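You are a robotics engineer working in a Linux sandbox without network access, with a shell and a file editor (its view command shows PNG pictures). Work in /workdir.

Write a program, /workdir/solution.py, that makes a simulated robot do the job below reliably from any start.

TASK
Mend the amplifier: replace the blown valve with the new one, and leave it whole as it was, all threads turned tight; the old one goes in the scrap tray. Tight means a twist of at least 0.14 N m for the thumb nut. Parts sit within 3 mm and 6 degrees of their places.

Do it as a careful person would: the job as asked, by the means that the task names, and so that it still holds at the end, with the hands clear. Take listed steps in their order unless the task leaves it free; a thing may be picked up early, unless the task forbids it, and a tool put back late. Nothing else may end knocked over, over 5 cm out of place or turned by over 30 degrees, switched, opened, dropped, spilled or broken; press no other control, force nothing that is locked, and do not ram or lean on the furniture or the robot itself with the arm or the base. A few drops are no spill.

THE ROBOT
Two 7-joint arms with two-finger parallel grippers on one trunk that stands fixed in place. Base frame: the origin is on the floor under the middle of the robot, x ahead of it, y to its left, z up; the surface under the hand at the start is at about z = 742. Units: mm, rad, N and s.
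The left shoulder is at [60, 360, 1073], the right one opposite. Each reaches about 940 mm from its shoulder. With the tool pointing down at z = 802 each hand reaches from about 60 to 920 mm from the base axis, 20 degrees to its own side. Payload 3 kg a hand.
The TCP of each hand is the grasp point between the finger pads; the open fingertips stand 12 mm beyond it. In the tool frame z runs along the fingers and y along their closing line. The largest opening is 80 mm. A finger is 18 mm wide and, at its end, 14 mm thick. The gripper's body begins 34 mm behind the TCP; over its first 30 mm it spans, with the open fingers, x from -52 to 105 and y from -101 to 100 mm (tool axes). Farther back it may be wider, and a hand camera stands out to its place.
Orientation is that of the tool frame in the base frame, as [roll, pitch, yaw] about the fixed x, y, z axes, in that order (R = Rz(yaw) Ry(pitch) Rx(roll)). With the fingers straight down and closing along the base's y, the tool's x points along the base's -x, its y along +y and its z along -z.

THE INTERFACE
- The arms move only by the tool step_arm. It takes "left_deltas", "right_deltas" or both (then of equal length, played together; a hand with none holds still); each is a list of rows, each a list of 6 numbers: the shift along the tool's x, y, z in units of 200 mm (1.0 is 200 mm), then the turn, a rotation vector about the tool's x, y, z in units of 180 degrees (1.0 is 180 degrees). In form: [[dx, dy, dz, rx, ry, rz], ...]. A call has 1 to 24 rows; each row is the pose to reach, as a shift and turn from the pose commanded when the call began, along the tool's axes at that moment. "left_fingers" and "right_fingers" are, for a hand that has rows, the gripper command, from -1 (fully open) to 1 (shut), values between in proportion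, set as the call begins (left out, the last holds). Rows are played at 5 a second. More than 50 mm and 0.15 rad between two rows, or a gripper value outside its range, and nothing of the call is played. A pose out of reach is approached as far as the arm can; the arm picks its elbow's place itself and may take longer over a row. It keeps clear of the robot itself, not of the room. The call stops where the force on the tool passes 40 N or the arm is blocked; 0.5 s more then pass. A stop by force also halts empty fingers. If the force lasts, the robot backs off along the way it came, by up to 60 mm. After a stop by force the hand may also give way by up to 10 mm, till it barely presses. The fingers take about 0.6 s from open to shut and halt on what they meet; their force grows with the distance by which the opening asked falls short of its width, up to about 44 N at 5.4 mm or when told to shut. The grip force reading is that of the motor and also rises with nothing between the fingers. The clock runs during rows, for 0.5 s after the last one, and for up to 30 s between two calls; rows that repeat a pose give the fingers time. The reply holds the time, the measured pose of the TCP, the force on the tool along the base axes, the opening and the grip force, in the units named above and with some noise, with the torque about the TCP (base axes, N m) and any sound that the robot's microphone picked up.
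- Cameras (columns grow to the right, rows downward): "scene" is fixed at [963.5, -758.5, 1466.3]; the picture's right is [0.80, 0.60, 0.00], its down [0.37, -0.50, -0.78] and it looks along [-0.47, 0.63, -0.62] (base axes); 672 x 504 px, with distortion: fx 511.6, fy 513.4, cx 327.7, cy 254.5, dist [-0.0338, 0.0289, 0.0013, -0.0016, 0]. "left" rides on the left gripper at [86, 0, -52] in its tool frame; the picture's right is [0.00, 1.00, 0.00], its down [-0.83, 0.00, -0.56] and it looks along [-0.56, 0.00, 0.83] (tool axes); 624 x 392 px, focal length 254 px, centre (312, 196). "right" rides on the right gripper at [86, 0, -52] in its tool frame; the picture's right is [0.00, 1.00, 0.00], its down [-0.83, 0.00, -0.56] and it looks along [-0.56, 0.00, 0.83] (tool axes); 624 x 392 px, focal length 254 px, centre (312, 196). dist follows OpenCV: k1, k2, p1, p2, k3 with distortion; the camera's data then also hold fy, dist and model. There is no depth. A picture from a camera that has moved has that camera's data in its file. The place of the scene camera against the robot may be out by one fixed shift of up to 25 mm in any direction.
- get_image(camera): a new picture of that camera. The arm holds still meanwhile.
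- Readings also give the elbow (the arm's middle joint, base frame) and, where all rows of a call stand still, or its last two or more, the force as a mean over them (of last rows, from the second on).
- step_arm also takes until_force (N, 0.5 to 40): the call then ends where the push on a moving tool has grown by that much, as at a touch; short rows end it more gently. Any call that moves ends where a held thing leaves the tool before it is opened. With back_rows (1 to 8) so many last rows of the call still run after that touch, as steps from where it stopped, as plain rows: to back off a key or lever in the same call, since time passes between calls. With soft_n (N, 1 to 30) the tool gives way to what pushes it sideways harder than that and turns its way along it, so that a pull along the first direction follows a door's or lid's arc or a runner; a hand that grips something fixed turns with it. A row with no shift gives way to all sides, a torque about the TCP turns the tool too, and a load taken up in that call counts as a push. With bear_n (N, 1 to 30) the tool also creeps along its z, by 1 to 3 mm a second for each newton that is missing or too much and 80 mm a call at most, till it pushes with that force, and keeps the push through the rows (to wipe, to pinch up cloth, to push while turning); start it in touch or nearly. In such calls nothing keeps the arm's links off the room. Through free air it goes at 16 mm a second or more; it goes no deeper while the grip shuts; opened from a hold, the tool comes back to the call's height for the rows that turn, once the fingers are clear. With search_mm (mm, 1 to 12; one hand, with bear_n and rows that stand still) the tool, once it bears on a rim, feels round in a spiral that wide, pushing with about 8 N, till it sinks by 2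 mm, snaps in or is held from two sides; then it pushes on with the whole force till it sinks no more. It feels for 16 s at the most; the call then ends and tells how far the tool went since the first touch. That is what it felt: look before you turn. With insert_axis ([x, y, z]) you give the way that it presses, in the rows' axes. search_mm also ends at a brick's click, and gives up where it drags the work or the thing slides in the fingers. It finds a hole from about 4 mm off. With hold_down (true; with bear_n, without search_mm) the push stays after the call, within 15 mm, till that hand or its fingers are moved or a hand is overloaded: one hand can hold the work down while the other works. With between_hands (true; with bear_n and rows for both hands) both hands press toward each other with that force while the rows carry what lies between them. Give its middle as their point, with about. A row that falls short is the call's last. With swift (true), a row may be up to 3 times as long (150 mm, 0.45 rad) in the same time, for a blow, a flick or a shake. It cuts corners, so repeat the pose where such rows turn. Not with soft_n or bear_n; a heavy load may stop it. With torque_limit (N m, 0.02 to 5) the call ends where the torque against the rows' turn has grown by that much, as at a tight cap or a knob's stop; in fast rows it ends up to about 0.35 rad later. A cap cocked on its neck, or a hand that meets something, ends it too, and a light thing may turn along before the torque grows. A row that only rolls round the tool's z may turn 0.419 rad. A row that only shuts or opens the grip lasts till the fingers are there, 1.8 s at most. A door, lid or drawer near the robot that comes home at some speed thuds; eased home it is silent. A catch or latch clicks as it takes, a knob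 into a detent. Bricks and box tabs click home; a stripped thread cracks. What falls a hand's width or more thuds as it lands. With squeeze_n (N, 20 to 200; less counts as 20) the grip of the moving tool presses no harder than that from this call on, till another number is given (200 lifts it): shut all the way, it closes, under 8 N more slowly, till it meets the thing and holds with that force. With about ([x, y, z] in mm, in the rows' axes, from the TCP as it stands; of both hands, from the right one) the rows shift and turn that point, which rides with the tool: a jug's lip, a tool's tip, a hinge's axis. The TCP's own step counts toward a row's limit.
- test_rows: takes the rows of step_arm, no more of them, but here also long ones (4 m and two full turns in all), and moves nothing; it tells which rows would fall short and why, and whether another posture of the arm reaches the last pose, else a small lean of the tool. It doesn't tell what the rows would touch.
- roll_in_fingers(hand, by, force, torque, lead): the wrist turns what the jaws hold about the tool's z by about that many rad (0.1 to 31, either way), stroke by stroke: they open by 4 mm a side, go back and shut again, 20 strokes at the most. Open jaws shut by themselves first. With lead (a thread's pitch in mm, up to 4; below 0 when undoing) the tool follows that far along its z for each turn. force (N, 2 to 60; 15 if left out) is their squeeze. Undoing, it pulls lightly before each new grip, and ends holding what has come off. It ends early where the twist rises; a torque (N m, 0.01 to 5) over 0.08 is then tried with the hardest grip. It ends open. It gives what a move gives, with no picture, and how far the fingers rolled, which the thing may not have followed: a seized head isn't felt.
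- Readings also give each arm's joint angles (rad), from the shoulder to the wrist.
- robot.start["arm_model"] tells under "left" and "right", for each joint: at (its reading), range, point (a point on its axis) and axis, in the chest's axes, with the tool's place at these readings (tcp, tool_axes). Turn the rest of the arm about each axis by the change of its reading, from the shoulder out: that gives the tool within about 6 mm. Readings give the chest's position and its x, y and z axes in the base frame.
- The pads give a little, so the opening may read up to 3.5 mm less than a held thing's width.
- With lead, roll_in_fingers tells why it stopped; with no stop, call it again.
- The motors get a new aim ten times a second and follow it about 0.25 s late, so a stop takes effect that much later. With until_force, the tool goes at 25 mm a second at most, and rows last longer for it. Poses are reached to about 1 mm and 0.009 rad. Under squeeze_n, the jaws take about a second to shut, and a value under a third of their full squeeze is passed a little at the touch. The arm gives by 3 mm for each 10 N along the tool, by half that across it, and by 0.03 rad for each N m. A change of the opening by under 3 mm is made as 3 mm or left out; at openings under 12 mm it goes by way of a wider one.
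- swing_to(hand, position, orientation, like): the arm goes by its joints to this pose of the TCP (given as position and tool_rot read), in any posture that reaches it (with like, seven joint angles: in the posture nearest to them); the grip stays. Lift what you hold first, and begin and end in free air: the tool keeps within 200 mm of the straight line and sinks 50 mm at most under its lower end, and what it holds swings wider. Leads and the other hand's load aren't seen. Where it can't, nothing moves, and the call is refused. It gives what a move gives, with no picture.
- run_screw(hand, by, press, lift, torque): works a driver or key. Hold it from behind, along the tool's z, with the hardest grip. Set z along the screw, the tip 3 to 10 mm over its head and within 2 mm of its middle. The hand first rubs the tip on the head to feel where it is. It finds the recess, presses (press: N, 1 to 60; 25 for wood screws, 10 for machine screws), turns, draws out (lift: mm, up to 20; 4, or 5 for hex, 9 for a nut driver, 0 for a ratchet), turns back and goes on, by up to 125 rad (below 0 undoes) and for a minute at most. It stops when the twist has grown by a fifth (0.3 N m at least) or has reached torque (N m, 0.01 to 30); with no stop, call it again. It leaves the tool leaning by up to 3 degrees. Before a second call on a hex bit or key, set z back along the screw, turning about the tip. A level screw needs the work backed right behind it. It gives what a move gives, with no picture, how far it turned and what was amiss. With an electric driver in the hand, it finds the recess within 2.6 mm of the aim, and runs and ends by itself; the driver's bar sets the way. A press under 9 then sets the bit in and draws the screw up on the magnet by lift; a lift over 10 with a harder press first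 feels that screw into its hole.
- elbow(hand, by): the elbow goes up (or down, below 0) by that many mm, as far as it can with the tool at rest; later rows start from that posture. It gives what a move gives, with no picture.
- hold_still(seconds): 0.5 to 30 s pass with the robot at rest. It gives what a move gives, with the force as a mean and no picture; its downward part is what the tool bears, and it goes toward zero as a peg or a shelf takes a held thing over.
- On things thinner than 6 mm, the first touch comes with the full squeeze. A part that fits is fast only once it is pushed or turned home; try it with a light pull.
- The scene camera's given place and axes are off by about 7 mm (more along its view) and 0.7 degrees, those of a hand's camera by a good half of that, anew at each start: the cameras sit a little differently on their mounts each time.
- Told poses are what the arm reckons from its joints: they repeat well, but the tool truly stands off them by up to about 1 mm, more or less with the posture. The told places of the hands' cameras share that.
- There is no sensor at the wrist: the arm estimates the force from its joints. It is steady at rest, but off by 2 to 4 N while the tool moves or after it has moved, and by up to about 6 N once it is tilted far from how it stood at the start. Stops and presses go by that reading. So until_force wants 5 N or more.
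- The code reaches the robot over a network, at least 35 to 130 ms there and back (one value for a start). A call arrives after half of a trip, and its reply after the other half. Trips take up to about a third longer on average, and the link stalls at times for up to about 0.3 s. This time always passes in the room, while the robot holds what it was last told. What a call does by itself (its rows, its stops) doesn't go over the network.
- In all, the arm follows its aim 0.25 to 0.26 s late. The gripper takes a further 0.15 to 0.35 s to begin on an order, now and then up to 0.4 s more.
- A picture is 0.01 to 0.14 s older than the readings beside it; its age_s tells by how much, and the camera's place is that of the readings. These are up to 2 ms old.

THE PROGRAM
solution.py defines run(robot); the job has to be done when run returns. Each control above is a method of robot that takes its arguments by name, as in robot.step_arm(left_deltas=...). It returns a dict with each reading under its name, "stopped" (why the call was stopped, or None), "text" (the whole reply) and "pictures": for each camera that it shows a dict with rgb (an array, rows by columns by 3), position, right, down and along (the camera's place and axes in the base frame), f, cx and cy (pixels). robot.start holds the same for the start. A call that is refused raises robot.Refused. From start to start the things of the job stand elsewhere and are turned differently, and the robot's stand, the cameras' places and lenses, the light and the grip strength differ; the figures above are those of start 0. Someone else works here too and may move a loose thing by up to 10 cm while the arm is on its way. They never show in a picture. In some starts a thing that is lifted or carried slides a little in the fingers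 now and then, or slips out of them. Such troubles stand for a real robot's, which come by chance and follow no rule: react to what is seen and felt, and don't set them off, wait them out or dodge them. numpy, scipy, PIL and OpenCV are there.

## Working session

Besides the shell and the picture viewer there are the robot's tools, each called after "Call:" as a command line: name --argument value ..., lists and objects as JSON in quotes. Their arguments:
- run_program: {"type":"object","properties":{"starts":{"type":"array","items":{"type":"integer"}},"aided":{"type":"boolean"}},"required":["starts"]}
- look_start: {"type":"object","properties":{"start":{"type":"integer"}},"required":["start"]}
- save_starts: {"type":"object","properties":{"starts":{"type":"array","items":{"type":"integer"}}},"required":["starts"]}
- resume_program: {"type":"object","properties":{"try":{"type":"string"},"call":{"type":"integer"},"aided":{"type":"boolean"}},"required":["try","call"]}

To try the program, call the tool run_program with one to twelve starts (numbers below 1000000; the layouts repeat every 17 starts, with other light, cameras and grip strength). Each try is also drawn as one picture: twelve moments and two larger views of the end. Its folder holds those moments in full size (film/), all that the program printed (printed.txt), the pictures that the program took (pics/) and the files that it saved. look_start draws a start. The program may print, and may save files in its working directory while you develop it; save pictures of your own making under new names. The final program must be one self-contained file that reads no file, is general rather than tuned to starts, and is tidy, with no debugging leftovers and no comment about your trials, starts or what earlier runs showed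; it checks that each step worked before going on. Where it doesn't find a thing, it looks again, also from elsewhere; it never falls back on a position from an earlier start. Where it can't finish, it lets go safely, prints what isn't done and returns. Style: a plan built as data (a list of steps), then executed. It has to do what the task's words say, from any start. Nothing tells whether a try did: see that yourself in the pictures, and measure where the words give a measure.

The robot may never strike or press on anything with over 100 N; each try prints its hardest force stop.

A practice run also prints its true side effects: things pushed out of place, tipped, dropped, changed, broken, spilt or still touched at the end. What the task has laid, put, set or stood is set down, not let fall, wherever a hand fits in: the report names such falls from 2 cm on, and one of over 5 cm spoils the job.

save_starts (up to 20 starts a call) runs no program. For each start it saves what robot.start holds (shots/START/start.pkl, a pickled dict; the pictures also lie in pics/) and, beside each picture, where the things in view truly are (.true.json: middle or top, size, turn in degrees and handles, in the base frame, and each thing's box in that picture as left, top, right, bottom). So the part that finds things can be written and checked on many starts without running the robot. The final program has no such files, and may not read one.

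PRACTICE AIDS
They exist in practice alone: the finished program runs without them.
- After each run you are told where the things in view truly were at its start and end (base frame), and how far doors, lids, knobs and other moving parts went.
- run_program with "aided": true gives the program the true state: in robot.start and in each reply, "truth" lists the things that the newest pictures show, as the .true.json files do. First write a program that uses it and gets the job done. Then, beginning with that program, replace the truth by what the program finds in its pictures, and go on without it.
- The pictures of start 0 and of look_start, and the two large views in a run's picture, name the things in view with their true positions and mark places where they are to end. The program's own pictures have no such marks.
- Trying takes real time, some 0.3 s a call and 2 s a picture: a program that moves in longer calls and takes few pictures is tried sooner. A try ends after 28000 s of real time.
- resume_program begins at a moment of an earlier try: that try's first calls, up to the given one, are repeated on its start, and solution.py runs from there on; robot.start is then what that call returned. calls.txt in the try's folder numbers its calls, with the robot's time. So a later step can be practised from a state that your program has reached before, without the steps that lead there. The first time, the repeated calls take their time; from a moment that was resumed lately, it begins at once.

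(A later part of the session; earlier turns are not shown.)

```bash
cd /workdir; cat src/c_arm.py src/d_grips.py
```

```text
# ---------------------------------------------------------------------------------------------------- the arms

CLEAR = 1000.0  # at this height of the TCP, whatever it carries passes over the amplifier
NUT_CLEAR = 925.0  # and at this one, a thumb nut
LEAFLETS = 700.0  # beyond this x, tall things stand beside the amplifier
MEETING = np.array([500.0, 0.0, 1030.0])  # where a part's middle is when it changes hands


class Arm:
    """One arm with its gripper and camera. point and axes are the pose that it was last told to take."""

    def __init__(self, robot, name):
        start, model = robot.start, robot.start["arm_model"][name]
        self.robot, self.name, self.side = robot, name, 1 if name == "left" else -1
        self.reply = start
        self.point, self.axes = self.measured()
        self.shoulder = np.array(start["chest position"]) + np.array(model["point"][1]) @ np.array(start["chest axes"])
        self.roll_range = model["range"][6]
        self.held = self.grip = None  # the part that it carries, and how
        self.gain = 1.0
        self.pads = self.fit_pads(start["pictures"][name])
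        self.fix = self.pads.fix

    def reading(self, name):
        return self.reply[f"{self.name}_{name}"]

    def measured(self):
        axes = Rotation.from_euler("xyz", self.reading("tool_rot")).as_matrix()
        return np.array(self.reading("position"), float), axes

    def yaw(self):
        return bearing(self.axes[:, 1]) - math.pi / 2

    def points_down(self):
        return self.axes[2, 2] < -0.4

    def heard(self, sound):
        return any("heard" in line and sound in line for line in self.reply["text"].splitlines())

    def fit_pads(self, picture):
        point, axes = self.measured()
        turned = {key: np.asarray(picture[key]) @ axes for key in ("right", "down", "along")}
        return PadFit(dict(picture, position=(picture["position"] - point) @ axes, **turned))

    def look(self):
        self.rest()
        return View(self.robot.get_image(camera=self.name)["pictures"][self.name], self.fix, self.gain)

    def rest(self, seconds=0.6):
        self.reply = self.robot.hold_still(seconds=seconds)
        self.check_hold()

    # -- what the arm can reach

    def azimuth(self, point):
        return bearing(point - self.shoulder)

    def reaches(self, point, axes, margin=4.0):
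        """Whether the wrist, 207 mm behind the TCP and 88 mm aside, comes within the arm's length of the shoulder."""
        way = self.shoulder - point + 207 * axes[:, 2]
        along = way @ axes[:, 2]
        return math.hypot(along, norm(way - along * axes[:, 2]) - 88) <= 719.4 - margin

    def drawn_in(self, point, axes, margin=4.0):
        while not self.reaches(point, axes, margin):
            point = point - heading(self.azimuth(point))
        return point

    def roll_room(self, point, yaw):
        """How far the last joint is from its nearer stop with the fingers down at this yaw."""
        low, high = self.roll_range
        return (high - low) / 2 - abs(wrap(self.side * (yaw - self.azimuth(point)) - (low + high) / 2))

    def can_take(self, point, axes):
        """Ask the robot whether the arm gets to this pose from where it is."""
        poses = self.line(point, axes, 40.0)
        rows = self.rows(poses[::-math.ceil(len(poses) / 12)][::-1])
        return "every row is in reach" in self.robot.test_rows(**{f"{self.name}_deltas": rows})["text"]

    # -- moves

    def rows(self, poses):
        return [np.r_[(point - self.point) @ self.axes / 200, turn_of(self.axes.T @ axes) / math.pi].tolist()
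                for point, axes in poses]

    def play(self, poses, opening=None, **options):
        """Go through the poses. Gives True if a push or a twist that was asked for ended the move."""
        if opening is not None:
            options[f"{self.name}_fingers"] = 1 - opening / 40
        for first in range(0, len(poses), 24):
            batch = poses[first:first + 24]
            self.reply = self.robot.step_arm(**{f"{self.name}_deltas": self.rows(batch)}, **options)
            stopped = self.reply["stopped"]
            if stopped and "row's line" in stopped:
                point, axes = batch[min(int(re.search(r"row (\d+)", stopped).group(1)), len(batch)) - 1]
                way = point - self.point
                share = np.clip((self.measured()[0] - self.point) @ way / max(way @ way, 1e-9), 0, 1)
                self.point, self.axes = self.point + way * share, self.axes @ turn(turn_of(self.axes.T @ axes) * share)
            else:
                self.point, self.axes = self.measured() if stopped else batch[-1]
            self.check_hold(stopped or "")
            if stopped and options.keys() & {"until_force", "torque_limit"}:
                return True
            if stopped:
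                raise Trouble(f"the {self.name} hand was {stopped}")
        return False

    def check_hold(self, stopped=""):
        if self.held and (self.reading("grip_width") < self.grip.width - 6 or "left the tool" in stopped):
            part = self.leave(LOST)
            raise Trouble(f"the {part.kind.name} slipped out of the {self.name} hand")

    def line(self, point, axes, pace):
        """The poses on a straight way, pace mm apart, rolling the way that the last joint allows."""
        normal = np.cross(self.axes[:, 2], axes[:, 2])
        tilt = unit(normal) * math.atan2(norm(normal), self.axes[:, 2] @ axes[:, 2])
        roll = turn_of((turn(tilt) @ self.axes).T @ axes)[2]
        if abs(roll) > 0.5:
            swing = self.azimuth(point) - self.azimuth(self.point)
            joint = self.reading("joint angles")[6] - self.side * (roll + swing)
            roll += self.side * math.tau * round((joint - np.mean(self.roll_range)) / math.tau)
        only_rolls = norm(point - self.point) < 1 and norm(tilt) < 1e-3
        count = math.ceil(max(1e-6, norm(point - self.point) / pace,
                              math.hypot(norm(tilt), roll) / (0.33 if only_rolls else 0.13)))
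        return [(self.point + (point - self.point) * t, turn(tilt * t) @ self.axes @ turn(Z * roll * t))
                for t in np.arange(1, count + 1) / count]

    def move(self, point, axes=None, pace=40.0, **options):
        return self.play(self.line(point, self.axes if axes is None else axes, pace), **options)

    def shift(self, way, pace=10.0, **options):
        return self.move(self.point + way, pace=pace, **options)

    def feel(self, way, force=8.0):
        """Shift slowly until something pushes back. Gives whether it did."""
        return self.shift(way, pace=max(2.0, norm(way) / 24), until_force=force)

    def lower(self, z):
        """Go straight down till something bears the tool, at most a little past z. Gives how far above z it ends."""
        for again in (True, False):
            self.feel(Z * (z - 7 - self.point[2]), 6.0)
            above = self.measured()[0][2] - z
            if above < 3 or not again:
                return above
            self.shift(Z * 3)

    def rise(self, z, pace=12.0):
        """Go straight up as far as the arm's length allows, and inwards from there."""
        if z > self.point[2] + 0.5:
            heights = np.linspace(self.point[2], z, math.ceil((z - self.point[2]) / pace) + 2)[1:]
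            self.play([(self.drawn_in(level(self.point, height), self.axes, 1.0), self.axes) for height in heights])

    def settle(self, point, axes=None, pace=25.0):
        """Go to point, in free air, and take out what the arm falls short of it by."""
        self.move(point, axes, pace)
        for _ in range(3):
            self.rest()
            off = point - self.measured()[0]
            if norm(off * FLAT) < 0.35 or norm(off) > 5:
                return
            self.shift(off)

    def travel(self, point, axes, high=CLEAR):
        """Rise to high, cross the bench and come down. A small turn on the spot is made at once."""
        pace = 30.0 if self.held else 45.0
        if norm((point - self.point) * FLAT) > 15 or norm(turn_of(self.axes.T @ axes)) > 0.3:
            self.rise(high, pace)
            start, end = self.point, self.drawn_in(level(point, max(high, point[2])), axes)
            if abs(start[1] - end[1]) > 150:
                for stop in (start, end):
                    if stop[0] > LEAFLETS + 30:
                        self.move(stop - X * (stop[0] - LEAFLETS), pace=pace)
            self.move(end, axes, pace)
        if norm(point - self.point) + norm(self.axes - axes).max() > 1e-3:
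            self.move(point, axes, pace)

    def withdraw(self):
        """Go to the arm's own side, high up and out of the other arm's way."""
        home = np.array([380.0, 470.0 * self.side, 1100.0])
        if self.points_down():
            self.travel(home, down(0.0))
        else:
            self.move(home, down(0.0))

    # -- the gripper

    def open(self, opening):
        self.play([(self.point, self.axes)], opening)

    def shut(self, width, force):
        """Shut the fingers. Gives whether they hold something of about this width."""
        self.play([(self.point, self.axes)], 0, squeeze_n=force)
        return width - 3.5 < self.reading("grip_width") < width + 1.5

    def hold(self, part, grip):
        """From now on each move checks that the part is still in the fingers."""
        self.held, self.grip, part.state = part, grip, HELD

    def take(self, part, grip):
        if not self.shut(grip.width, GENTLE if part.kind is NUT else FIRM):
            raise Trouble(f"the {self.name} hand missed the {part.kind.name}")
        self.hold(part, grip)

    def leave(self, state):
        """Note that the part is no longer carried, and where it is. Gives the part."""
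        part, self.held = self.held, None
        part.state, part.place = state, self.grip.place(*self.measured())
        return part

    def release(self, state, spare=10):
        self.leave(state)
        self.open(self.grip.width + spare)

    def back_off(self):
        """Get clear after a trouble, the way that the fingers went in."""
        if not self.held:
            self.open(min(max(self.reading("grip_width") + 14, 40), 80))
        if self.points_down():
            self.rise(min(self.point[2] + 100, CLEAR))
        elif not self.held and norm(self.point - MEETING) < 75:
            self.shift(-70 * self.axes[:, 2], 20.0)
# ---------------------------------------------------------------------------------------------------- grips

GENTLE, FIRM, HARDEST = 25, 30, 200
LEANS = np.radians([-42, 30])  # how far the hand can lean either way with its fingertips on the bench
PITCH, THREAD, TIGHT = 1.0, 6.0, 0.15
STROKES = np.radians([(0, 75), (8, 60), (12, 50), (16, 45), (20, 40), (24, 35)])  # lean, half of the stroke


class Grip(namedtuple("Grip", "middle axis width")):
    """How a part lies in the fingers: its middle and the way to its top, in the tool frame."""

    def crosswise(self):
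        return abs(self.axis[2]) < 0.7

    def end(self):
        """1 if the fingers are nearer to the part's top, -1 if to its foot."""
        return -np.sign(self.middle @ self.axis)

    def passable(self):
        """Whether the other end of a valve or of the cage stands out straight, for the other hand to take."""
        return abs(self.axis[2]) > 0.99 or (abs(self.axis[0]) > 0.99 and self.middle[0] < -15)

    def lean(self):
        """The lean of the hand at which the part is upright."""
        return math.atan2(-self.axis[0], -self.axis[2])

    def place(self, point, axes):
        axis = axes @ self.axis
        if abs(axis[2]) < 0.7:
            return Place(point + axes @ self.middle, bearing(axis), LYING)
        return Place(point + axes @ self.middle, bearing(axes[:, 1]))


def rod_width(kind, along):
    return CAGE_WIDTH if kind is CAGE else 2 * (BASE_RADIUS if along < 0 else GLASS_RADIUS)


def end_grip(kind, end=1, crosswise=False):
    """The usual grip on the top (1) or the foot (-1) of a valve or of the cage."""
    if crosswise:
        return Grip(2 * Z - 19 * X, end * X, rod_width(kind, end))
    return Grip((37 if kind is CAGE else 27) * Z, -end * Z, rod_width(kind, end))


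def nut_grip(lean):
    """The grip that has the grooves of the pads on the nut's axis, and the fingertips just above its foot."""
    axis = Z @ down(0.0, lean)
    return Grip(7 * Z - 2 * axis, axis, NUT_WIDTH)


def nut_holds(place, lean):
    """Ways to take a nut, as (point, axes, width, cost). A nut that has fallen over is righted by leaning the hand."""
    yaws = place.yaw + np.radians(range(0, 360, 90 if place.tilt == LYING else 15))
    for yaw, lean in itertools.product(yaws, [lean, *LEANS, *np.radians([-30, -15, 0, 15])]):
        axes = down(yaw, lean)
        if abs(place.axis() @ axes[:, 1]) > 0.7:
            yield place.point - 7 * axes[:, 2], axes, NUT_HEIGHT, 16.0
        else:
            upright = Grip(None, place.axis() @ axes, NUT_WIDTH).lean()
            left_over = abs(upright - np.clip(upright, *LEANS))
            yield place.point + 2 * place.axis() - 7 * axes[:, 2], axes, NUT_WIDTH, 10 * left_over


def rod_holds(kind, place):
    """Ways to take a valve or the cage, as (point, axes, width, cost): from the top if it stands, else crosswise."""
    axis = place.axis()
    if place.tilt == UPRIGHT:
        grip = end_grip(kind)
        for side, cost in ((-1, 0.0), (1, 20.0)):
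            yield place.point + Z * grip.middle[2], down(place.yaw + side * math.pi / 2), grip.width, cost
        return
    options = ([-30], [1], [0]) if kind is CAGE else ([-28, -24, -19, -12, 8, 19, 24, 29], [1, -1], [0, -0.45, 0.45])
    for along, facing, lean, roll in itertools.product(*options, np.radians(range(-24, 25, 6))):
        ahead = -np.sign(along) * facing * axis
        axes = turn(axis * roll) @ down(bearing(ahead), math.asin(ahead[2]) + lean)
        yield (place.point + axis * along - 2 * axes[:, 2], axes, rod_width(kind, along),
               abs(abs(along) - 19) / 10 + 5 * abs(lean) + 6 * abs(roll))


def fingertips(opening):
    """Points on the ends of the open fingers, in the tool frame."""
    return np.array([[x, side * (opening / 2 + y), z] for x in (-9, 0, 9) for y, z in ((1, 12), (7, 12), (14, 12))
                     for side in (1, -1)])


# Points on the outside of the gripper's body, of its camera and of the wrist, in the tool frame.
HAND = np.array([[x, y, z] for x, z in ((-27, -35), (0, -35), (27, -35), (-33, -95), (33, -95))
                 for y in np.linspace(-102, 102, 13)]
                + [[x, y, z] for x, z in ((-53, -44), (-53, -90), (75, -44), (106, -60)) for y in (-22, 0, 22)]
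                + [radius * heading(k * math.pi / 6) + z * Z for radius, z in ((90, -125), (55, -200))
                   for k in range(12)])


def rest_pose(kind, grip, spot):
    """The pose, at the yaw of spot, in which the part or the fingertips touch the surface at spot."""
    lying = kind is not NUT and grip.crosswise()
    axes = down(spot.yaw, np.clip(wrap(2 * grip.lean() - math.pi) / 2 if lying else grip.lean(), *LEANS))
    point = spot.point + Z * half_sizes(kind, LYING if lying else UPRIGHT)[2] - axes @ grip.middle
    return level(point, max(point[2], spot.point[2] - (fingertips(0) @ axes[2]).min())), axes


class Thread:
    """The strokes that turn the nut on one post. The hand leans where the post is too far away to stand over it."""

    def __init__(self, arm, top):
        self.arm, self.top, self.yaw = arm, top, arm.azimuth(top)
        for self.lean, self.half in STROKES:
            if all(arm.reaches(*self.pose(side * self.half, NUT_TOP + 20 - top[2])) for side in (1, -1)):
                return
        raise Trouble("a thumb nut is out of reach")

    def pose(self, angle, above=0.0):
        axes = down(self.yaw + angle, self.lean)
        return self.top + Z * (above - NUT_HEIGHT / 2) - axes @ nut_grip(self.lean).middle, axes

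    def sweep(self, way, rise=0.0, **options):
        """Swing the hand to an end of the stroke; way is 1 for anticlockwise. Gives whether a twist stopped it."""
        start = wrap(self.arm.yaw() - self.yaw)
        swing = way * self.half - start
        shares = np.linspace(0, 1, math.ceil(abs(swing) / (0.14 if self.lean or options else 0.33)) + 1)
        stopped = self.arm.play([self.pose(start + swing * t, rise * t) for t in shares], **options)
        self.top = self.top + Z * rise
        return stopped

    def shut(self, force):
        if not self.arm.shut(NUT_WIDTH, force):
            raise Trouble("the fingers missed the thumb nut")
        self.centre()

    def centre(self):
        """Follow the nut where it pulls the hand aside, so that the strokes do not shove the amplifier."""
        pulled, across = self.arm.measured()[0] - self.arm.point, self.arm.axes[:, 1]
        self.top = self.top + 0.4 * across * (pulled @ across)

    def stroke(self, way):
        """One stroke with the nut in the fingers, following the pitch. Gives its angle."""
        top = np.clip(self.top[2] + way * PITCH * self.half / math.pi, NUT_TOP, NUT_TOP + 2 * THREAD)
        self.sweep(way, top - self.top[2])
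        self.centre()
        return 2 * self.half

    def go_back(self, way):
        """Let go of the nut and get ready for the next stroke."""
        self.arm.open(34)
        self.sweep(-way)

    def is_free(self):
        """Pull lightly: a nut that is off its thread comes along."""
        arm, before = self.arm, self.arm.measured()[0][2]
        arm.play([(arm.point + Z * 3.5, arm.axes)] * 2)
        free = arm.measured()[0][2] - before > 1.7
        if not free:
            arm.shift(-Z * 3.5)
        return free
```

```bash
cd /workdir; cat src/e_work.py src/dbg.py src/dbg_watch.py
```

```text
# ---------------------------------------------------------------------------------------------------- loose parts

class Part:
    """A loose thing. place is where its middle was last seen, left or lost; fitted, its blocks on the amplifier."""

    def __init__(self, kind, state=LOST, fitted=()):
        self.kind, self.state, self.fitted = kind, state, fitted
        self.place = None

    def block(self):
        half = half_sizes(self.kind, self.place.tilt)
        return Block(self.place(Z * half[2]), self.place.yaw, half[:2])


class Nut(Part):
    """The thumb nut of one post; turns is how far it is from tight."""

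    def __init__(self, post):
        super().__init__(NUT, FITTED, [(post + Z * NUT_TOP, NUT.half[:2])])
        self.post, self.turns = post, 0.0


Hold = namedtuple("Hold", "cost arm point axes grip")


class Workplace:
    """What is known of the bench, and the ways to find, take, hand over and put down any loose part on it."""

    def __init__(self, robot):
        self.left, self.right = Arm(robot, "left"), Arm(robot, "right")
        self.arm = None  # the arm that works at the amplifier
        self.bench = self.amp = None
        self.parts = []
        self.bad_holds, self.bad_spots = [], []

    def partner(self, arm):
        return self.right if arm is self.left else self.left

    def holder(self):
        return next((arm for arm in (self.left, self.right) if arm.held), None)

    def use(self, arm):
        """Make room for arm, and have it point down."""
        self.partner(arm).withdraw()
        if not arm.points_down():
            arm.move(*self.meeting_pose(arm, end_grip(NEW_VALVE)))
            arm.move(level(MEETING + Y * arm.side * 100, 1080), down(0.0))
        return arm

    # -- room

    def blocks(self):
        """All that is known to stand on the bench, the amplifier's chassis first."""
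        fitted = [block for part in self.parts if part.state == FITTED for block in part.fitted]
        return self.amp.blocks(AMP_BLOCKS + fitted) + [part.block() for part in self.parts if part.state == RESTING]

    def floor(self, points, margin=0.0):
        """The height of the bench, or of what is known to stand on it, at these points."""
        tops = [np.where(block.depth(points) > -margin, block.point[2], 0) for block in self.blocks()]
        return np.max(tops + [self.bench.height(points)], 0)

    def is_clear(self, points, margin):
        return np.all((points[..., 2] > self.floor(points, margin)) & self.bench.before_leaflets(points))

    def doubts(self, points, views):
        """How many of the points the views do not show to be in free air."""
        return np.sum(~self.bench.empty(points, views) & (self.floor(points) == self.bench.height(points)))

    # -- finding a part

    def arm_for(self, point):
        return min((self.left, self.right), key=lambda arm: norm(point - arm.shoulder) - 80 * (arm is self.arm))

    def view_of(self, point, aside, heights, arm=None):
        """A picture of point from the first of these heights at which the hand has room."""
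        arm = self.use(arm or self.arm_for(point))
        axes = down(arm.azimuth(point) + aside)
        for z in (z for z in heights if z > point[2] + 60):
            stand = level(point + axes[:, 0] * (0.6 * (z + 52 - point[2]) - 86), z)
            stand = arm.drawn_in(np.maximum(stand, [280, -800, 0]), axes)
            if self.is_clear(stand + np.r_[HAND, fingertips(40)] @ axes.T - 20 * Z, 20):
                break
        arm.travel(stand, axes)
        return arm.look()

    def sightings(self, view, kind):
        """Places in a view where such a part may be, with their scores."""
        view, cell = copy.deepcopy(view), 3.0
        for block in self.blocks()[kind is not CAGE:]:
            view.blank(kind.material, block.corners(4))
        height = half_sizes(kind, kind.stances[0][0])[2]
        points = grid(level(view.point + view.axes[:, 2] * 250, MAT + height), 480, cell)
        seen = view.shows(kind.material, points) * self.bench.before_leaflets(points) * (points[..., 0] > 270)
        found = []
        for peak in peaks(seen.astype(np.float32), min(kind.room * 0.6, 40) / cell, 8):
            ray = np.array([view.slide(points[peak], z) for z in np.arange(NUT_TOP + height, TABLE, -2)])
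            point = ray[np.argmax(ray[:, 2] <= self.floor(ray) + height)]
            found.append(fit_part([view], kind, point, self.floor(point)))
        return [(place, score) for place, score in found if score > 0.45]

    def guesses(self, part, arm):
        """Where a lost part may be, round its last place and then further off. Spots that were bare count more."""
        last = level((part.place or self.bench.mat).point, TABLE)
        rest = sorted(([x, y, TABLE] for x in (430, 680) for y in range(-600, 601, 300)), key=lambda p: norm(p - last))
        for group in [[(last, aside) for aside in (0.0, -1.2, 1.2)]] + [[(np.array(point), 0.0)] for point in rest]:
            views = [self.view_of(point, aside, [1080], arm) for point, aside in group]
            found = [(place, score + 0.25 * self.bench.seen("bare", place.point[None])[0])
                     for view in views for place, score in self.sightings(view, part.kind)]
            yield from (place for place, _ in sorted(found, key=lambda fit: -fit[1])[:4])

    def examine(self, part, guess, raised, arm=None, stances=None):
        """Look at a place from three sides. If the part is there, note how it rests and give the views."""
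        kind, floor = part.kind._replace(stances=stances or part.kind.stances), self.floor(guess.point)
        top = level(guess.point, floor + 2 * half_sizes(kind, guess.tilt)[2])
        views = [self.view_of(top, aside, [880, 930, CLEAR, 1060], arm) for aside in (-1.2, 0.0, 1.2)]
        place, score = fit_part(views, kind, top, floor, raised)
        if part.kind is CAGE:
            dots, match = best(fit_cage(view, level(top, floor + CAGE_HEIGHT)) for view in views)
            if match > 0.7 or place.tilt == UPRIGHT:
                yaw = part.place.yaw + wrap(2 * (dots.yaw - part.place.yaw) + math.pi) / 2
                place, score = Place(dots(-Z * CAGE_HEIGHT / 2), yaw), match
        elif part.kind is not NUT and place.tilt == LYING:
            place = self.bench.lay(place)
        if score < 0.6:
            return None
        part.place = place
        return views

    def find(self, part, arm=None):
        """Find a part, where it was left or else anywhere on the bench. Gives close views of it."""
        left_there, part.state, tried = part.state == RESTING, LOST, []
        views = self.examine(part, part.place, [0], arm) if left_there else None
        guesses = self.guesses(part, arm)
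        while not views:
            guess = next((guess for guess in guesses if all(guess.apart(point) > 15 for point in tried)), None)
            if guess is None:
                raise Trouble(f"I cannot find the {part.kind.name}")
            tried.append(guess.point)
            views = self.examine(part, guess, [0, 4, 8, 14, 22], arm)
        return views

    # -- taking a part

    def rate(self, part, hold, views, suits):
        """The arms that can take a hold without meeting anything known, each with what speaks against it."""
        point, axes, width, cost = hold
        tips, place = fingertips(width + 16) @ axes.T, part.place
        support = place.point[2] - half_sizes(part.kind, place.tilt)[2]
        lift = max(0.0, (np.maximum(self.floor(point + tips, 2), support) + 1.5 - (point + tips)[:, 2]).max())
        point = point + Z * lift
        outline = point + np.r_[tips, HAND @ axes.T]
        if lift > 7.5 or not self.is_clear(np.r_[outline, outline - 25 * axes[:, 2]], 2):
            return
        grip = Grip((place.point - point) @ axes, place.axis() @ axes, width)
        cost += 0.3 * lift + self.doubts(point + tips - 5 * axes[:, 2], views)
        cost += 0.5 * self.doubts(outline[len(tips):], views + self.bench.views)
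        cost += 10 * sum(norm(point - bad.point) < 4 and norm(axes - bad.axes).max() < 0.15 for bad in self.bad_holds)
        for arm in (self.left, self.right):
            yaw = bearing(axes[:, 1]) - math.pi / 2
            if arm.reaches(point, axes) and arm.roll_room(point, yaw) > 0.1:
                strain = norm(point - arm.shoulder) / 400 + 0.3 * abs(wrap(yaw - arm.azimuth(point)))
                yield Hold(cost + strain + 8 * (not suits(arm, grip)), arm, point, axes, grip)

    def pick(self, part, holds, views, suits):
        """Take the part up by the hold that suits best and leaves the hand the most room."""
        rated = sorted((rated for hold in holds for rated in self.rate(part, hold, views, suits)), key=lambda h: h.cost)
        hold = next((hold for hold in rated[:40] if hold.arm.can_take(hold.point, hold.axes)), None)
        if hold is None:
            raise Trouble(f"the hand has no room beside the {part.kind.name}")
        self.bad_holds.append(hold)
        self.grasp(self.use(hold.arm), part, hold.point, hold.axes, hold.grip)
        self.bad_holds.pop()
        hold.arm.rise(hold.point[2] + 30, 6.0)

    def grasp(self, arm, part, point, axes, grip):
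        """Come down on a part by feel, and shut the fingers on it."""
        arm.open(grip.width + 16)
        near = point - 25 * axes[:, 2]
        arm.travel(arm.drawn_in(level(near, max(near[2] + 20, TALLEST + 20)), axes, 1.0), axes)
        if not arm.feel(near - arm.point):
            arm.settle(near)
            arm.feel(25 * axes[:, 2])
        if norm(arm.measured()[0] - point) > 5:
            raise Trouble(f"the fingers met something on their way to the {part.kind.name}")
        arm.take(part, grip)

    def fetch(self, part, take_up, suits):
        """Get the part into a grip that suits. Where it lies badly for that, move it to a bare spot first."""
        for _ in range(8):
            if not self.holder():
                take_up()
            if suits(self.holder(), self.holder().grip):
                return
            self.put_aside()
        raise Trouble(f"I cannot get a good grip on the {part.kind.name}")

    # -- putting a part down

    def has_room(self, arm, spot):
        """Whether the hand and the part have room where the part rests on spot."""
        kind, grip = arm.held.kind, arm.grip
        point, axes = rest_pose(kind, grip, spot)
        place = grip.place(point, axes)
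        x, y, z = half_sizes(kind, place.tilt)
        outline = np.r_[point + np.r_[fingertips(grip.width + 16) - 5 * Z, HAND] @ axes.T,
                        place(list(itertools.product((-x - 8, x + 8), (-y - 8, 0, y + 8), [z / 2])))]
        return (min(arm.roll_room(point, spot.yaw), arm.roll_room(point, spot.yaw + math.pi)) > 0.25
                and arm.reaches(point, axes) and self.is_clear(outline, 10)
                and self.doubts(outline, self.bench.views) == 0)

    def parking(self, arm, near):
        """A bare spot for what arm holds, near this place and away from the other parts; its yaw is the hand's."""
        kind, points = arm.held.kind, self.bench.points[::3, ::3]
        even, bare = (room[::3, ::3] - kind.room for room in self.bench.room())
        cost = near.apart(points) + 8 * np.maximum(15 - even, 0) + 4 * np.maximum(40 - bare, 0)
        usable = (even >= 0) & (bare >= 12) & (points[..., 0] > 300) & (points[..., 0] < LEAFLETS - 30)
        for user in (arm, self.arm if kind in (NUT, CAGE) else arm):
            usable &= norm((points - user.shoulder) * FLAT) < 770
        for spot in self.bad_spots:
            usable &= spot.apart(points) > 2 * kind.room
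        for other in self.parts:
            if other.state == RESTING:
                gap, kinds = other.place.apart(points) - kind.room - other.kind.room, (kind, other.kind)
                wanted = 230 if CAGE in kinds and NUT not in kinds else 50  # the cage stands in the hand's way
                usable &= gap > 20
                cost += 3 * np.maximum(wanted - gap, 0) + 10 * np.maximum(wanted / 2 - gap, 0)
        for point in points[usable][np.argsort(cost[usable])]:
            for aside in np.radians([0, -30, 30, -60, 60, -90, 90]):
                spot = Place(level(point, self.bench.height(point)), arm.azimuth(point) + aside)
                if self.has_room(arm, spot):
                    return spot
        raise Trouble(f"I see no bare spot for the {kind.name}")

    def set_down(self, arm, spot, high=CLEAR):
        point, axes = rest_pose(arm.held.kind, arm.grip, spot)
        arm.travel(point + Z * 32, axes, high)
        if arm.lower(point[2]) > 9:
            self.bad_spots.append(spot)
            raise Trouble(f"the {arm.held.kind.name} met something before it was down")
        arm.release(RESTING)
        arm.rise(point[2] + 60)

    def put_aside(self, high=CLEAR):
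        """Put what is held on a bare spot nearby: the cage standing, a valve lying."""
        arm = self.holder()
        if arm.held.kind is not NUT and arm.grip.crosswise() == (arm.held.kind is CAGE):
            arm = self.hand_over(not arm.grip.crosswise())
        self.set_down(self.use(arm), self.parking(arm, Place(arm.point)), high)

    # -- handing a part over

    def meeting_pose(self, arm, grip, roll=0.0, back=0.0):
        """The pose that has the part at the meeting place, its free end towards the other arm; or back mm short."""
        if grip.crosswise():
            axes = down(-arm.side * math.pi / 2)
        else:
            axes = np.array([-X, -Z * arm.side, -Y * arm.side]).T @ turn(Z * roll)
        return MEETING - axes @ (grip.middle + Z * back), axes

    def come_to_meeting(self, arm, grip, roll=0.0, back=0.0):
        point, axes = self.meeting_pose(arm, grip, roll, back)
        aside = level(MEETING + Y * arm.side * 220, max(point[2], 1060))
        straight = self.meeting_pose(arm, end_grip(NEW_VALVE))[1]
        if arm.points_down() and not (grip.crosswise() and norm((arm.point - point) * FLAT) < 10):
            arm.travel(aside, axes if grip.crosswise() else down(0.0))
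            arm.move(aside, axes if grip.crosswise() else straight)
        elif grip.crosswise() and not arm.points_down():
            for turned in (straight, down(0.0), axes):
                arm.move(aside, turned)
        if grip.crosswise():
            arm.move(level(point, aside[2]))
        arm.settle(point, axes, 40.0)

    def hand_over(self, crosswise=False, giver_roll=0.0, taker_roll=0.0):
        """The other hand takes the free end of the valve or of the cage. Gives that arm."""
        giver = self.holder()
        part, taker = giver.held, self.partner(giver)
        grip = end_grip(part.kind, -giver.grip.end(), crosswise)
        self.come_to_meeting(giver, giver.grip, giver_roll)
        taker.open(min(grip.width + 24, 62))
        self.come_to_meeting(taker, grip, taker_roll, 70.0)
        giver.rest()
        if taker.feel(70 * taker.axes[:, 2]):
            raise Trouble(f"the fingers met the {part.kind.name} on their way round it")
        taker.take(part, grip)
        giver.release(HELD, 18)
        giver.shift(-70 * giver.axes[:, 2], 20.0)
        return taker

    def bring_to(self, arm, crosswise):
        """Hand the valve over till arm has it this way."""
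        while not (arm.held and arm.grip.crosswise() == crosswise):
            self.hand_over(crosswise and not arm.held)


# ---------------------------------------------------------------- development logging only
import pickle, traceback, base64, zlib, functools
np.set_printoptions(precision=1, suppress=True, linewidth=220)
LOG = open('log.txt', 'w', buffering=1)
_print = print
def print(*a, **k):
    _print(*a, **k, file=LOG)
    if str(a[0]).startswith(('Stopped', 'The amp', 'Trouble')): _print(str(a[0])[:120])
class Spy:
    def __init__(s, robot):
        s.r, s.start, s.Refused, s.calls, s.pics, s.truth, s.clock = robot, robot.start, robot.Refused, 0, 0, {}, 0
        s.seen = set(); s.note(robot.start)
    def once(s, key):
        new = key is not None and key not in s.seen; s.seen.add(key); return new
    def note(s, o):
        for name in {t['name'] for t in o.get('truth', [])}:
            s.truth[name] = [t for t in o['truth'] if t['name'] == name and 'centre' in t]
        s.fresh = {t['name'] for t in o.get('truth', [])}
    def __getattr__(s, name):
        f = getattr(s.r, name)
        def call(**k):
            o = f(**k); s.calls += 1
            if name == 'test_rows':
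                if 'every row' not in o['text']: print(f'      [{s.calls}] TEST', o['text'][:160].replace('\n', ' | '))
                return o
            s.clock = o.get('clock', s.clock)
            if name == 'get_image':
                s.pics += 1; s.note(o)
                pickle.dump(dict(o, pictures={c: dict(p, rgb=None) for c, p in o['pictures'].items()}), open(f'm{s.pics:03d}.pkl', 'wb'))
            for l in o['text'].split('\n'):
                if 'heard' in l: print(f'      [{s.calls}] {l}')
            if o.get('stopped') and 'as much as was asked' not in o['stopped'] and 'torque_limit' not in k: print(f'      [{s.calls}] STOP', o['stopped'][:200])
            extra = [l for l in o['text'].split('\n') if any(w in l for w in ('short', 'slid', 'slip', 'left the', 'reach'))]
            if extra and not o.get('stopped'): print(f'      [{s.calls}] NOTE', ' | '.join(extra)[:300])
            return o
        return call
def TT(name, near=None):
    ts = SPY.truth.get(name, [])
    if near is not None and ts: ts = [min(ts, key=lambda t: norm(np.array(t['centre']) - near))]
    return [(t['centre'], t['yaw'], t['tilt']) for t in ts] if name in SPY.fresh else '-'
def fmt(v):
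    if isinstance(v, Place): return f'<{v.point} {math.degrees(v.yaw):.1f}' + (f' t{math.degrees(v.tilt):.0f}>' if v.tilt else '>')
    if isinstance(v, (tuple, list)): return '(' + ', '.join(fmt(x) for x in v) + ')'
    if isinstance(v, (float, np.floating)): return f'{v:.2f}'
    if isinstance(v, Stripe): return f'<stripe sc {v.score:.2f} ang {math.degrees(v.angle):.0f} aside {v.aside:.1f} along {v.along:.1f}>'
    if isinstance(v, Arm): return v.name
    return str(v)
def watch(owner, name, say):
    f = owner[name] if isinstance(owner, dict) else getattr(owner, name)
    @functools.wraps(f)
    def g(*a, **k):
        r = f(*a, **k); t = say(r, *a, **k)
        if t: print(f'    [{SPY.calls} p{SPY.pics}] {name}: {t}')
        return r
    if isinstance(owner, dict): owner[name] = g
    else: setattr(owner, name, g)
def st(a): return f'{a.name[0]} {a.measured()[0]} d{a.measured()[0] - a.point} F{a.reading("force")} w{a.reading("grip_width")}/{a.reading("finger_force")}'
G = globals()
exec(open('/workdir/src/dbg_watch.py').read()) if False else None
#WATCH
def truth_now():
    for c in ('scene', 'left', 'right'): SPY.get_image(camera=c)
    print('      truth', {n: [(t['centre'], t['yaw'], t['tilt']) for t in SPY.truth.get(n, [])] for n in ('thumb nut', 'valve cage', 'new valve', 'blown valve', 'scrap tray')})
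_run = run
def run(robot):
    global SPY
    SPY = Spy(robot); pickle.dump({k: v for k, v in robot.start.items() if k != 'pictures'}, open('start.pkl', 'wb'))
    for i, step in enumerate(PLAN):
        def wrapped(job, *a, step=step, i=i):
            global JOB; JOB = job
            print(f'{i} {step.name} (call {SPY.calls}, pic {SPY.pics}, t {SPY.clock})')
            try: return step.action(job, *a)
            except Exception as e:
                print('   !!', type(e).__name__, e, '|', ' < '.join(f'{f.name}:{f.lineno}' for f in traceback.extract_tb(e.__traceback__)[::-1][:7] if f.name != 'g'))
                for arm in (job.left, job.right): print('     ', st(arm), arm.reading('joint angles'))
                truth_now()
                raise
        PLAN[i] = step._replace(action=wrapped)
    _run(SPY)
    print('END', SPY.calls, SPY.pics, SPY.clock)
NAME = {'thumb nut': 'thumb nut', 'cage': 'valve cage', 'new valve': 'new valve', 'blown valve': 'blown valve', 'scrap tray': 'scrap tray'}
watch(G, 'fit_amp', lambda r, si, *a: f'{fmt(r[0])} rms {r[2]:.2f} n {[len(p) for _, p in si]} truth {TT("valve cage")}')
watch(Job, 'survey', lambda r, j: f'arm {j.arm.name} amp {fmt(j.amp)} tray {fmt(j.tray.place)} valve {fmt(j.new.place)} pads {j.left.pads.score:.2f} {j.right.pads.score:.2f} gap {j.bench.gap} back {j.bench.back:.0f}')
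watch(Landmarks, 'follow', lambda r, *a: f'{fmt(r)} cage {TT("valve cage")} nuts {TT("thumb nut")} new {TT("new valve")}')
watch(Workplace, 'parking', lambda r, *a: fmt(r))
watch(Workplace, 'sightings', lambda r, j, v, k: f'{k.name} {fmt(r)}')
watch(G, 'fit_part', lambda r, v, k, p, f, *a: f'{k.name} {fmt(r)} floor {f} truth {TT(NAME[k.name], p)}' if len(v) > 1 else '')
watch(Workplace, 'examine', lambda r, j, p, g, *a: f'{p.kind.name} guess {fmt(g)} -> {fmt(p.place) if r else None}')
watch(Job, 'find_tray', lambda r, j, *a: f'{r} old {TT("blown valve")}')
_grasp = Workplace.grasp
def grasp(j, arm, part, point, axes, grip):
    c = [h.cost for h in j.bad_holds[-1:] if h.point is point]
    print(f'    [{SPY.calls}] grasp {arm.name} {part.kind.name} at {point} yaw {math.degrees(bearing(axes[:, 1])) - 90:.0f} z-axis {np.round(axes[:, 2] * 100)} middle {grip.middle} lean {math.degrees(grip.lean()):.0f} w {grip.width} cost {fmt(c)}')
    return _grasp(j, arm, part, point, axes, grip)
Workplace.grasp = grasp
watch(Arm, 'can_take', lambda r, a, p, x: '' if r else f'no {a.name} {p}')
watch(Arm, 'lower', lambda r, a, *x: f'{r:.1f} {st(a)}')
watch(Arm, 'feel', lambda r, a, w, *x: f'touched {st(a)}' if r and (len(x) == 0 or x[0] != 6) else '')
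watch(Arm, 'take', lambda r, a, *x: st(a))
watch(Arm, 'shut', lambda r, a, w, f: '' if r else st(a))
watch(Thread, 'is_free', lambda r, t: f'{r} {t.top} {st(t.arm)}' if r else '')
watch(Thread, 'sweep', lambda r, t, *a, **k: f'{r} at {math.degrees(t.half - wrap(t.arm.yaw() - t.yaw)):.0f} top {t.top} T {np.array(t.arm.reading("wrist_torque")) * 100} ff {t.arm.reading("finger_force")} | {str(t.arm.reply["stopped"])[:150] if SPY.once("tq" if r else None) else ""}' if k else '')
watch(G, 'fit_nut', lambda r, v, p: f'{fmt(r)} beyond {r[0].beyond:.2f} truth {TT("thumb nut", p)}')
watch(G, 'fit_cage', lambda r, v, p: f'{fmt(r)}')
watch(G, 'fit_held_cage', lambda r, v, p: f'above {r[0]:.2f} turn {math.degrees(r[1]):.2f} truth {TT("valve cage")}')
watch(Stripe, '__init__', lambda r, s, v, t, a: f'{fmt(s)} off_key {math.degrees(wrap(bearing(s.direction) - JOB.amp.yaw + math.pi / 2)):.1f} truth {TT("new valve")}')
watch(Job, 'stripe_in', lambda r, *a: f'roll {math.degrees(r.roll):.1f}' if r else '')
```

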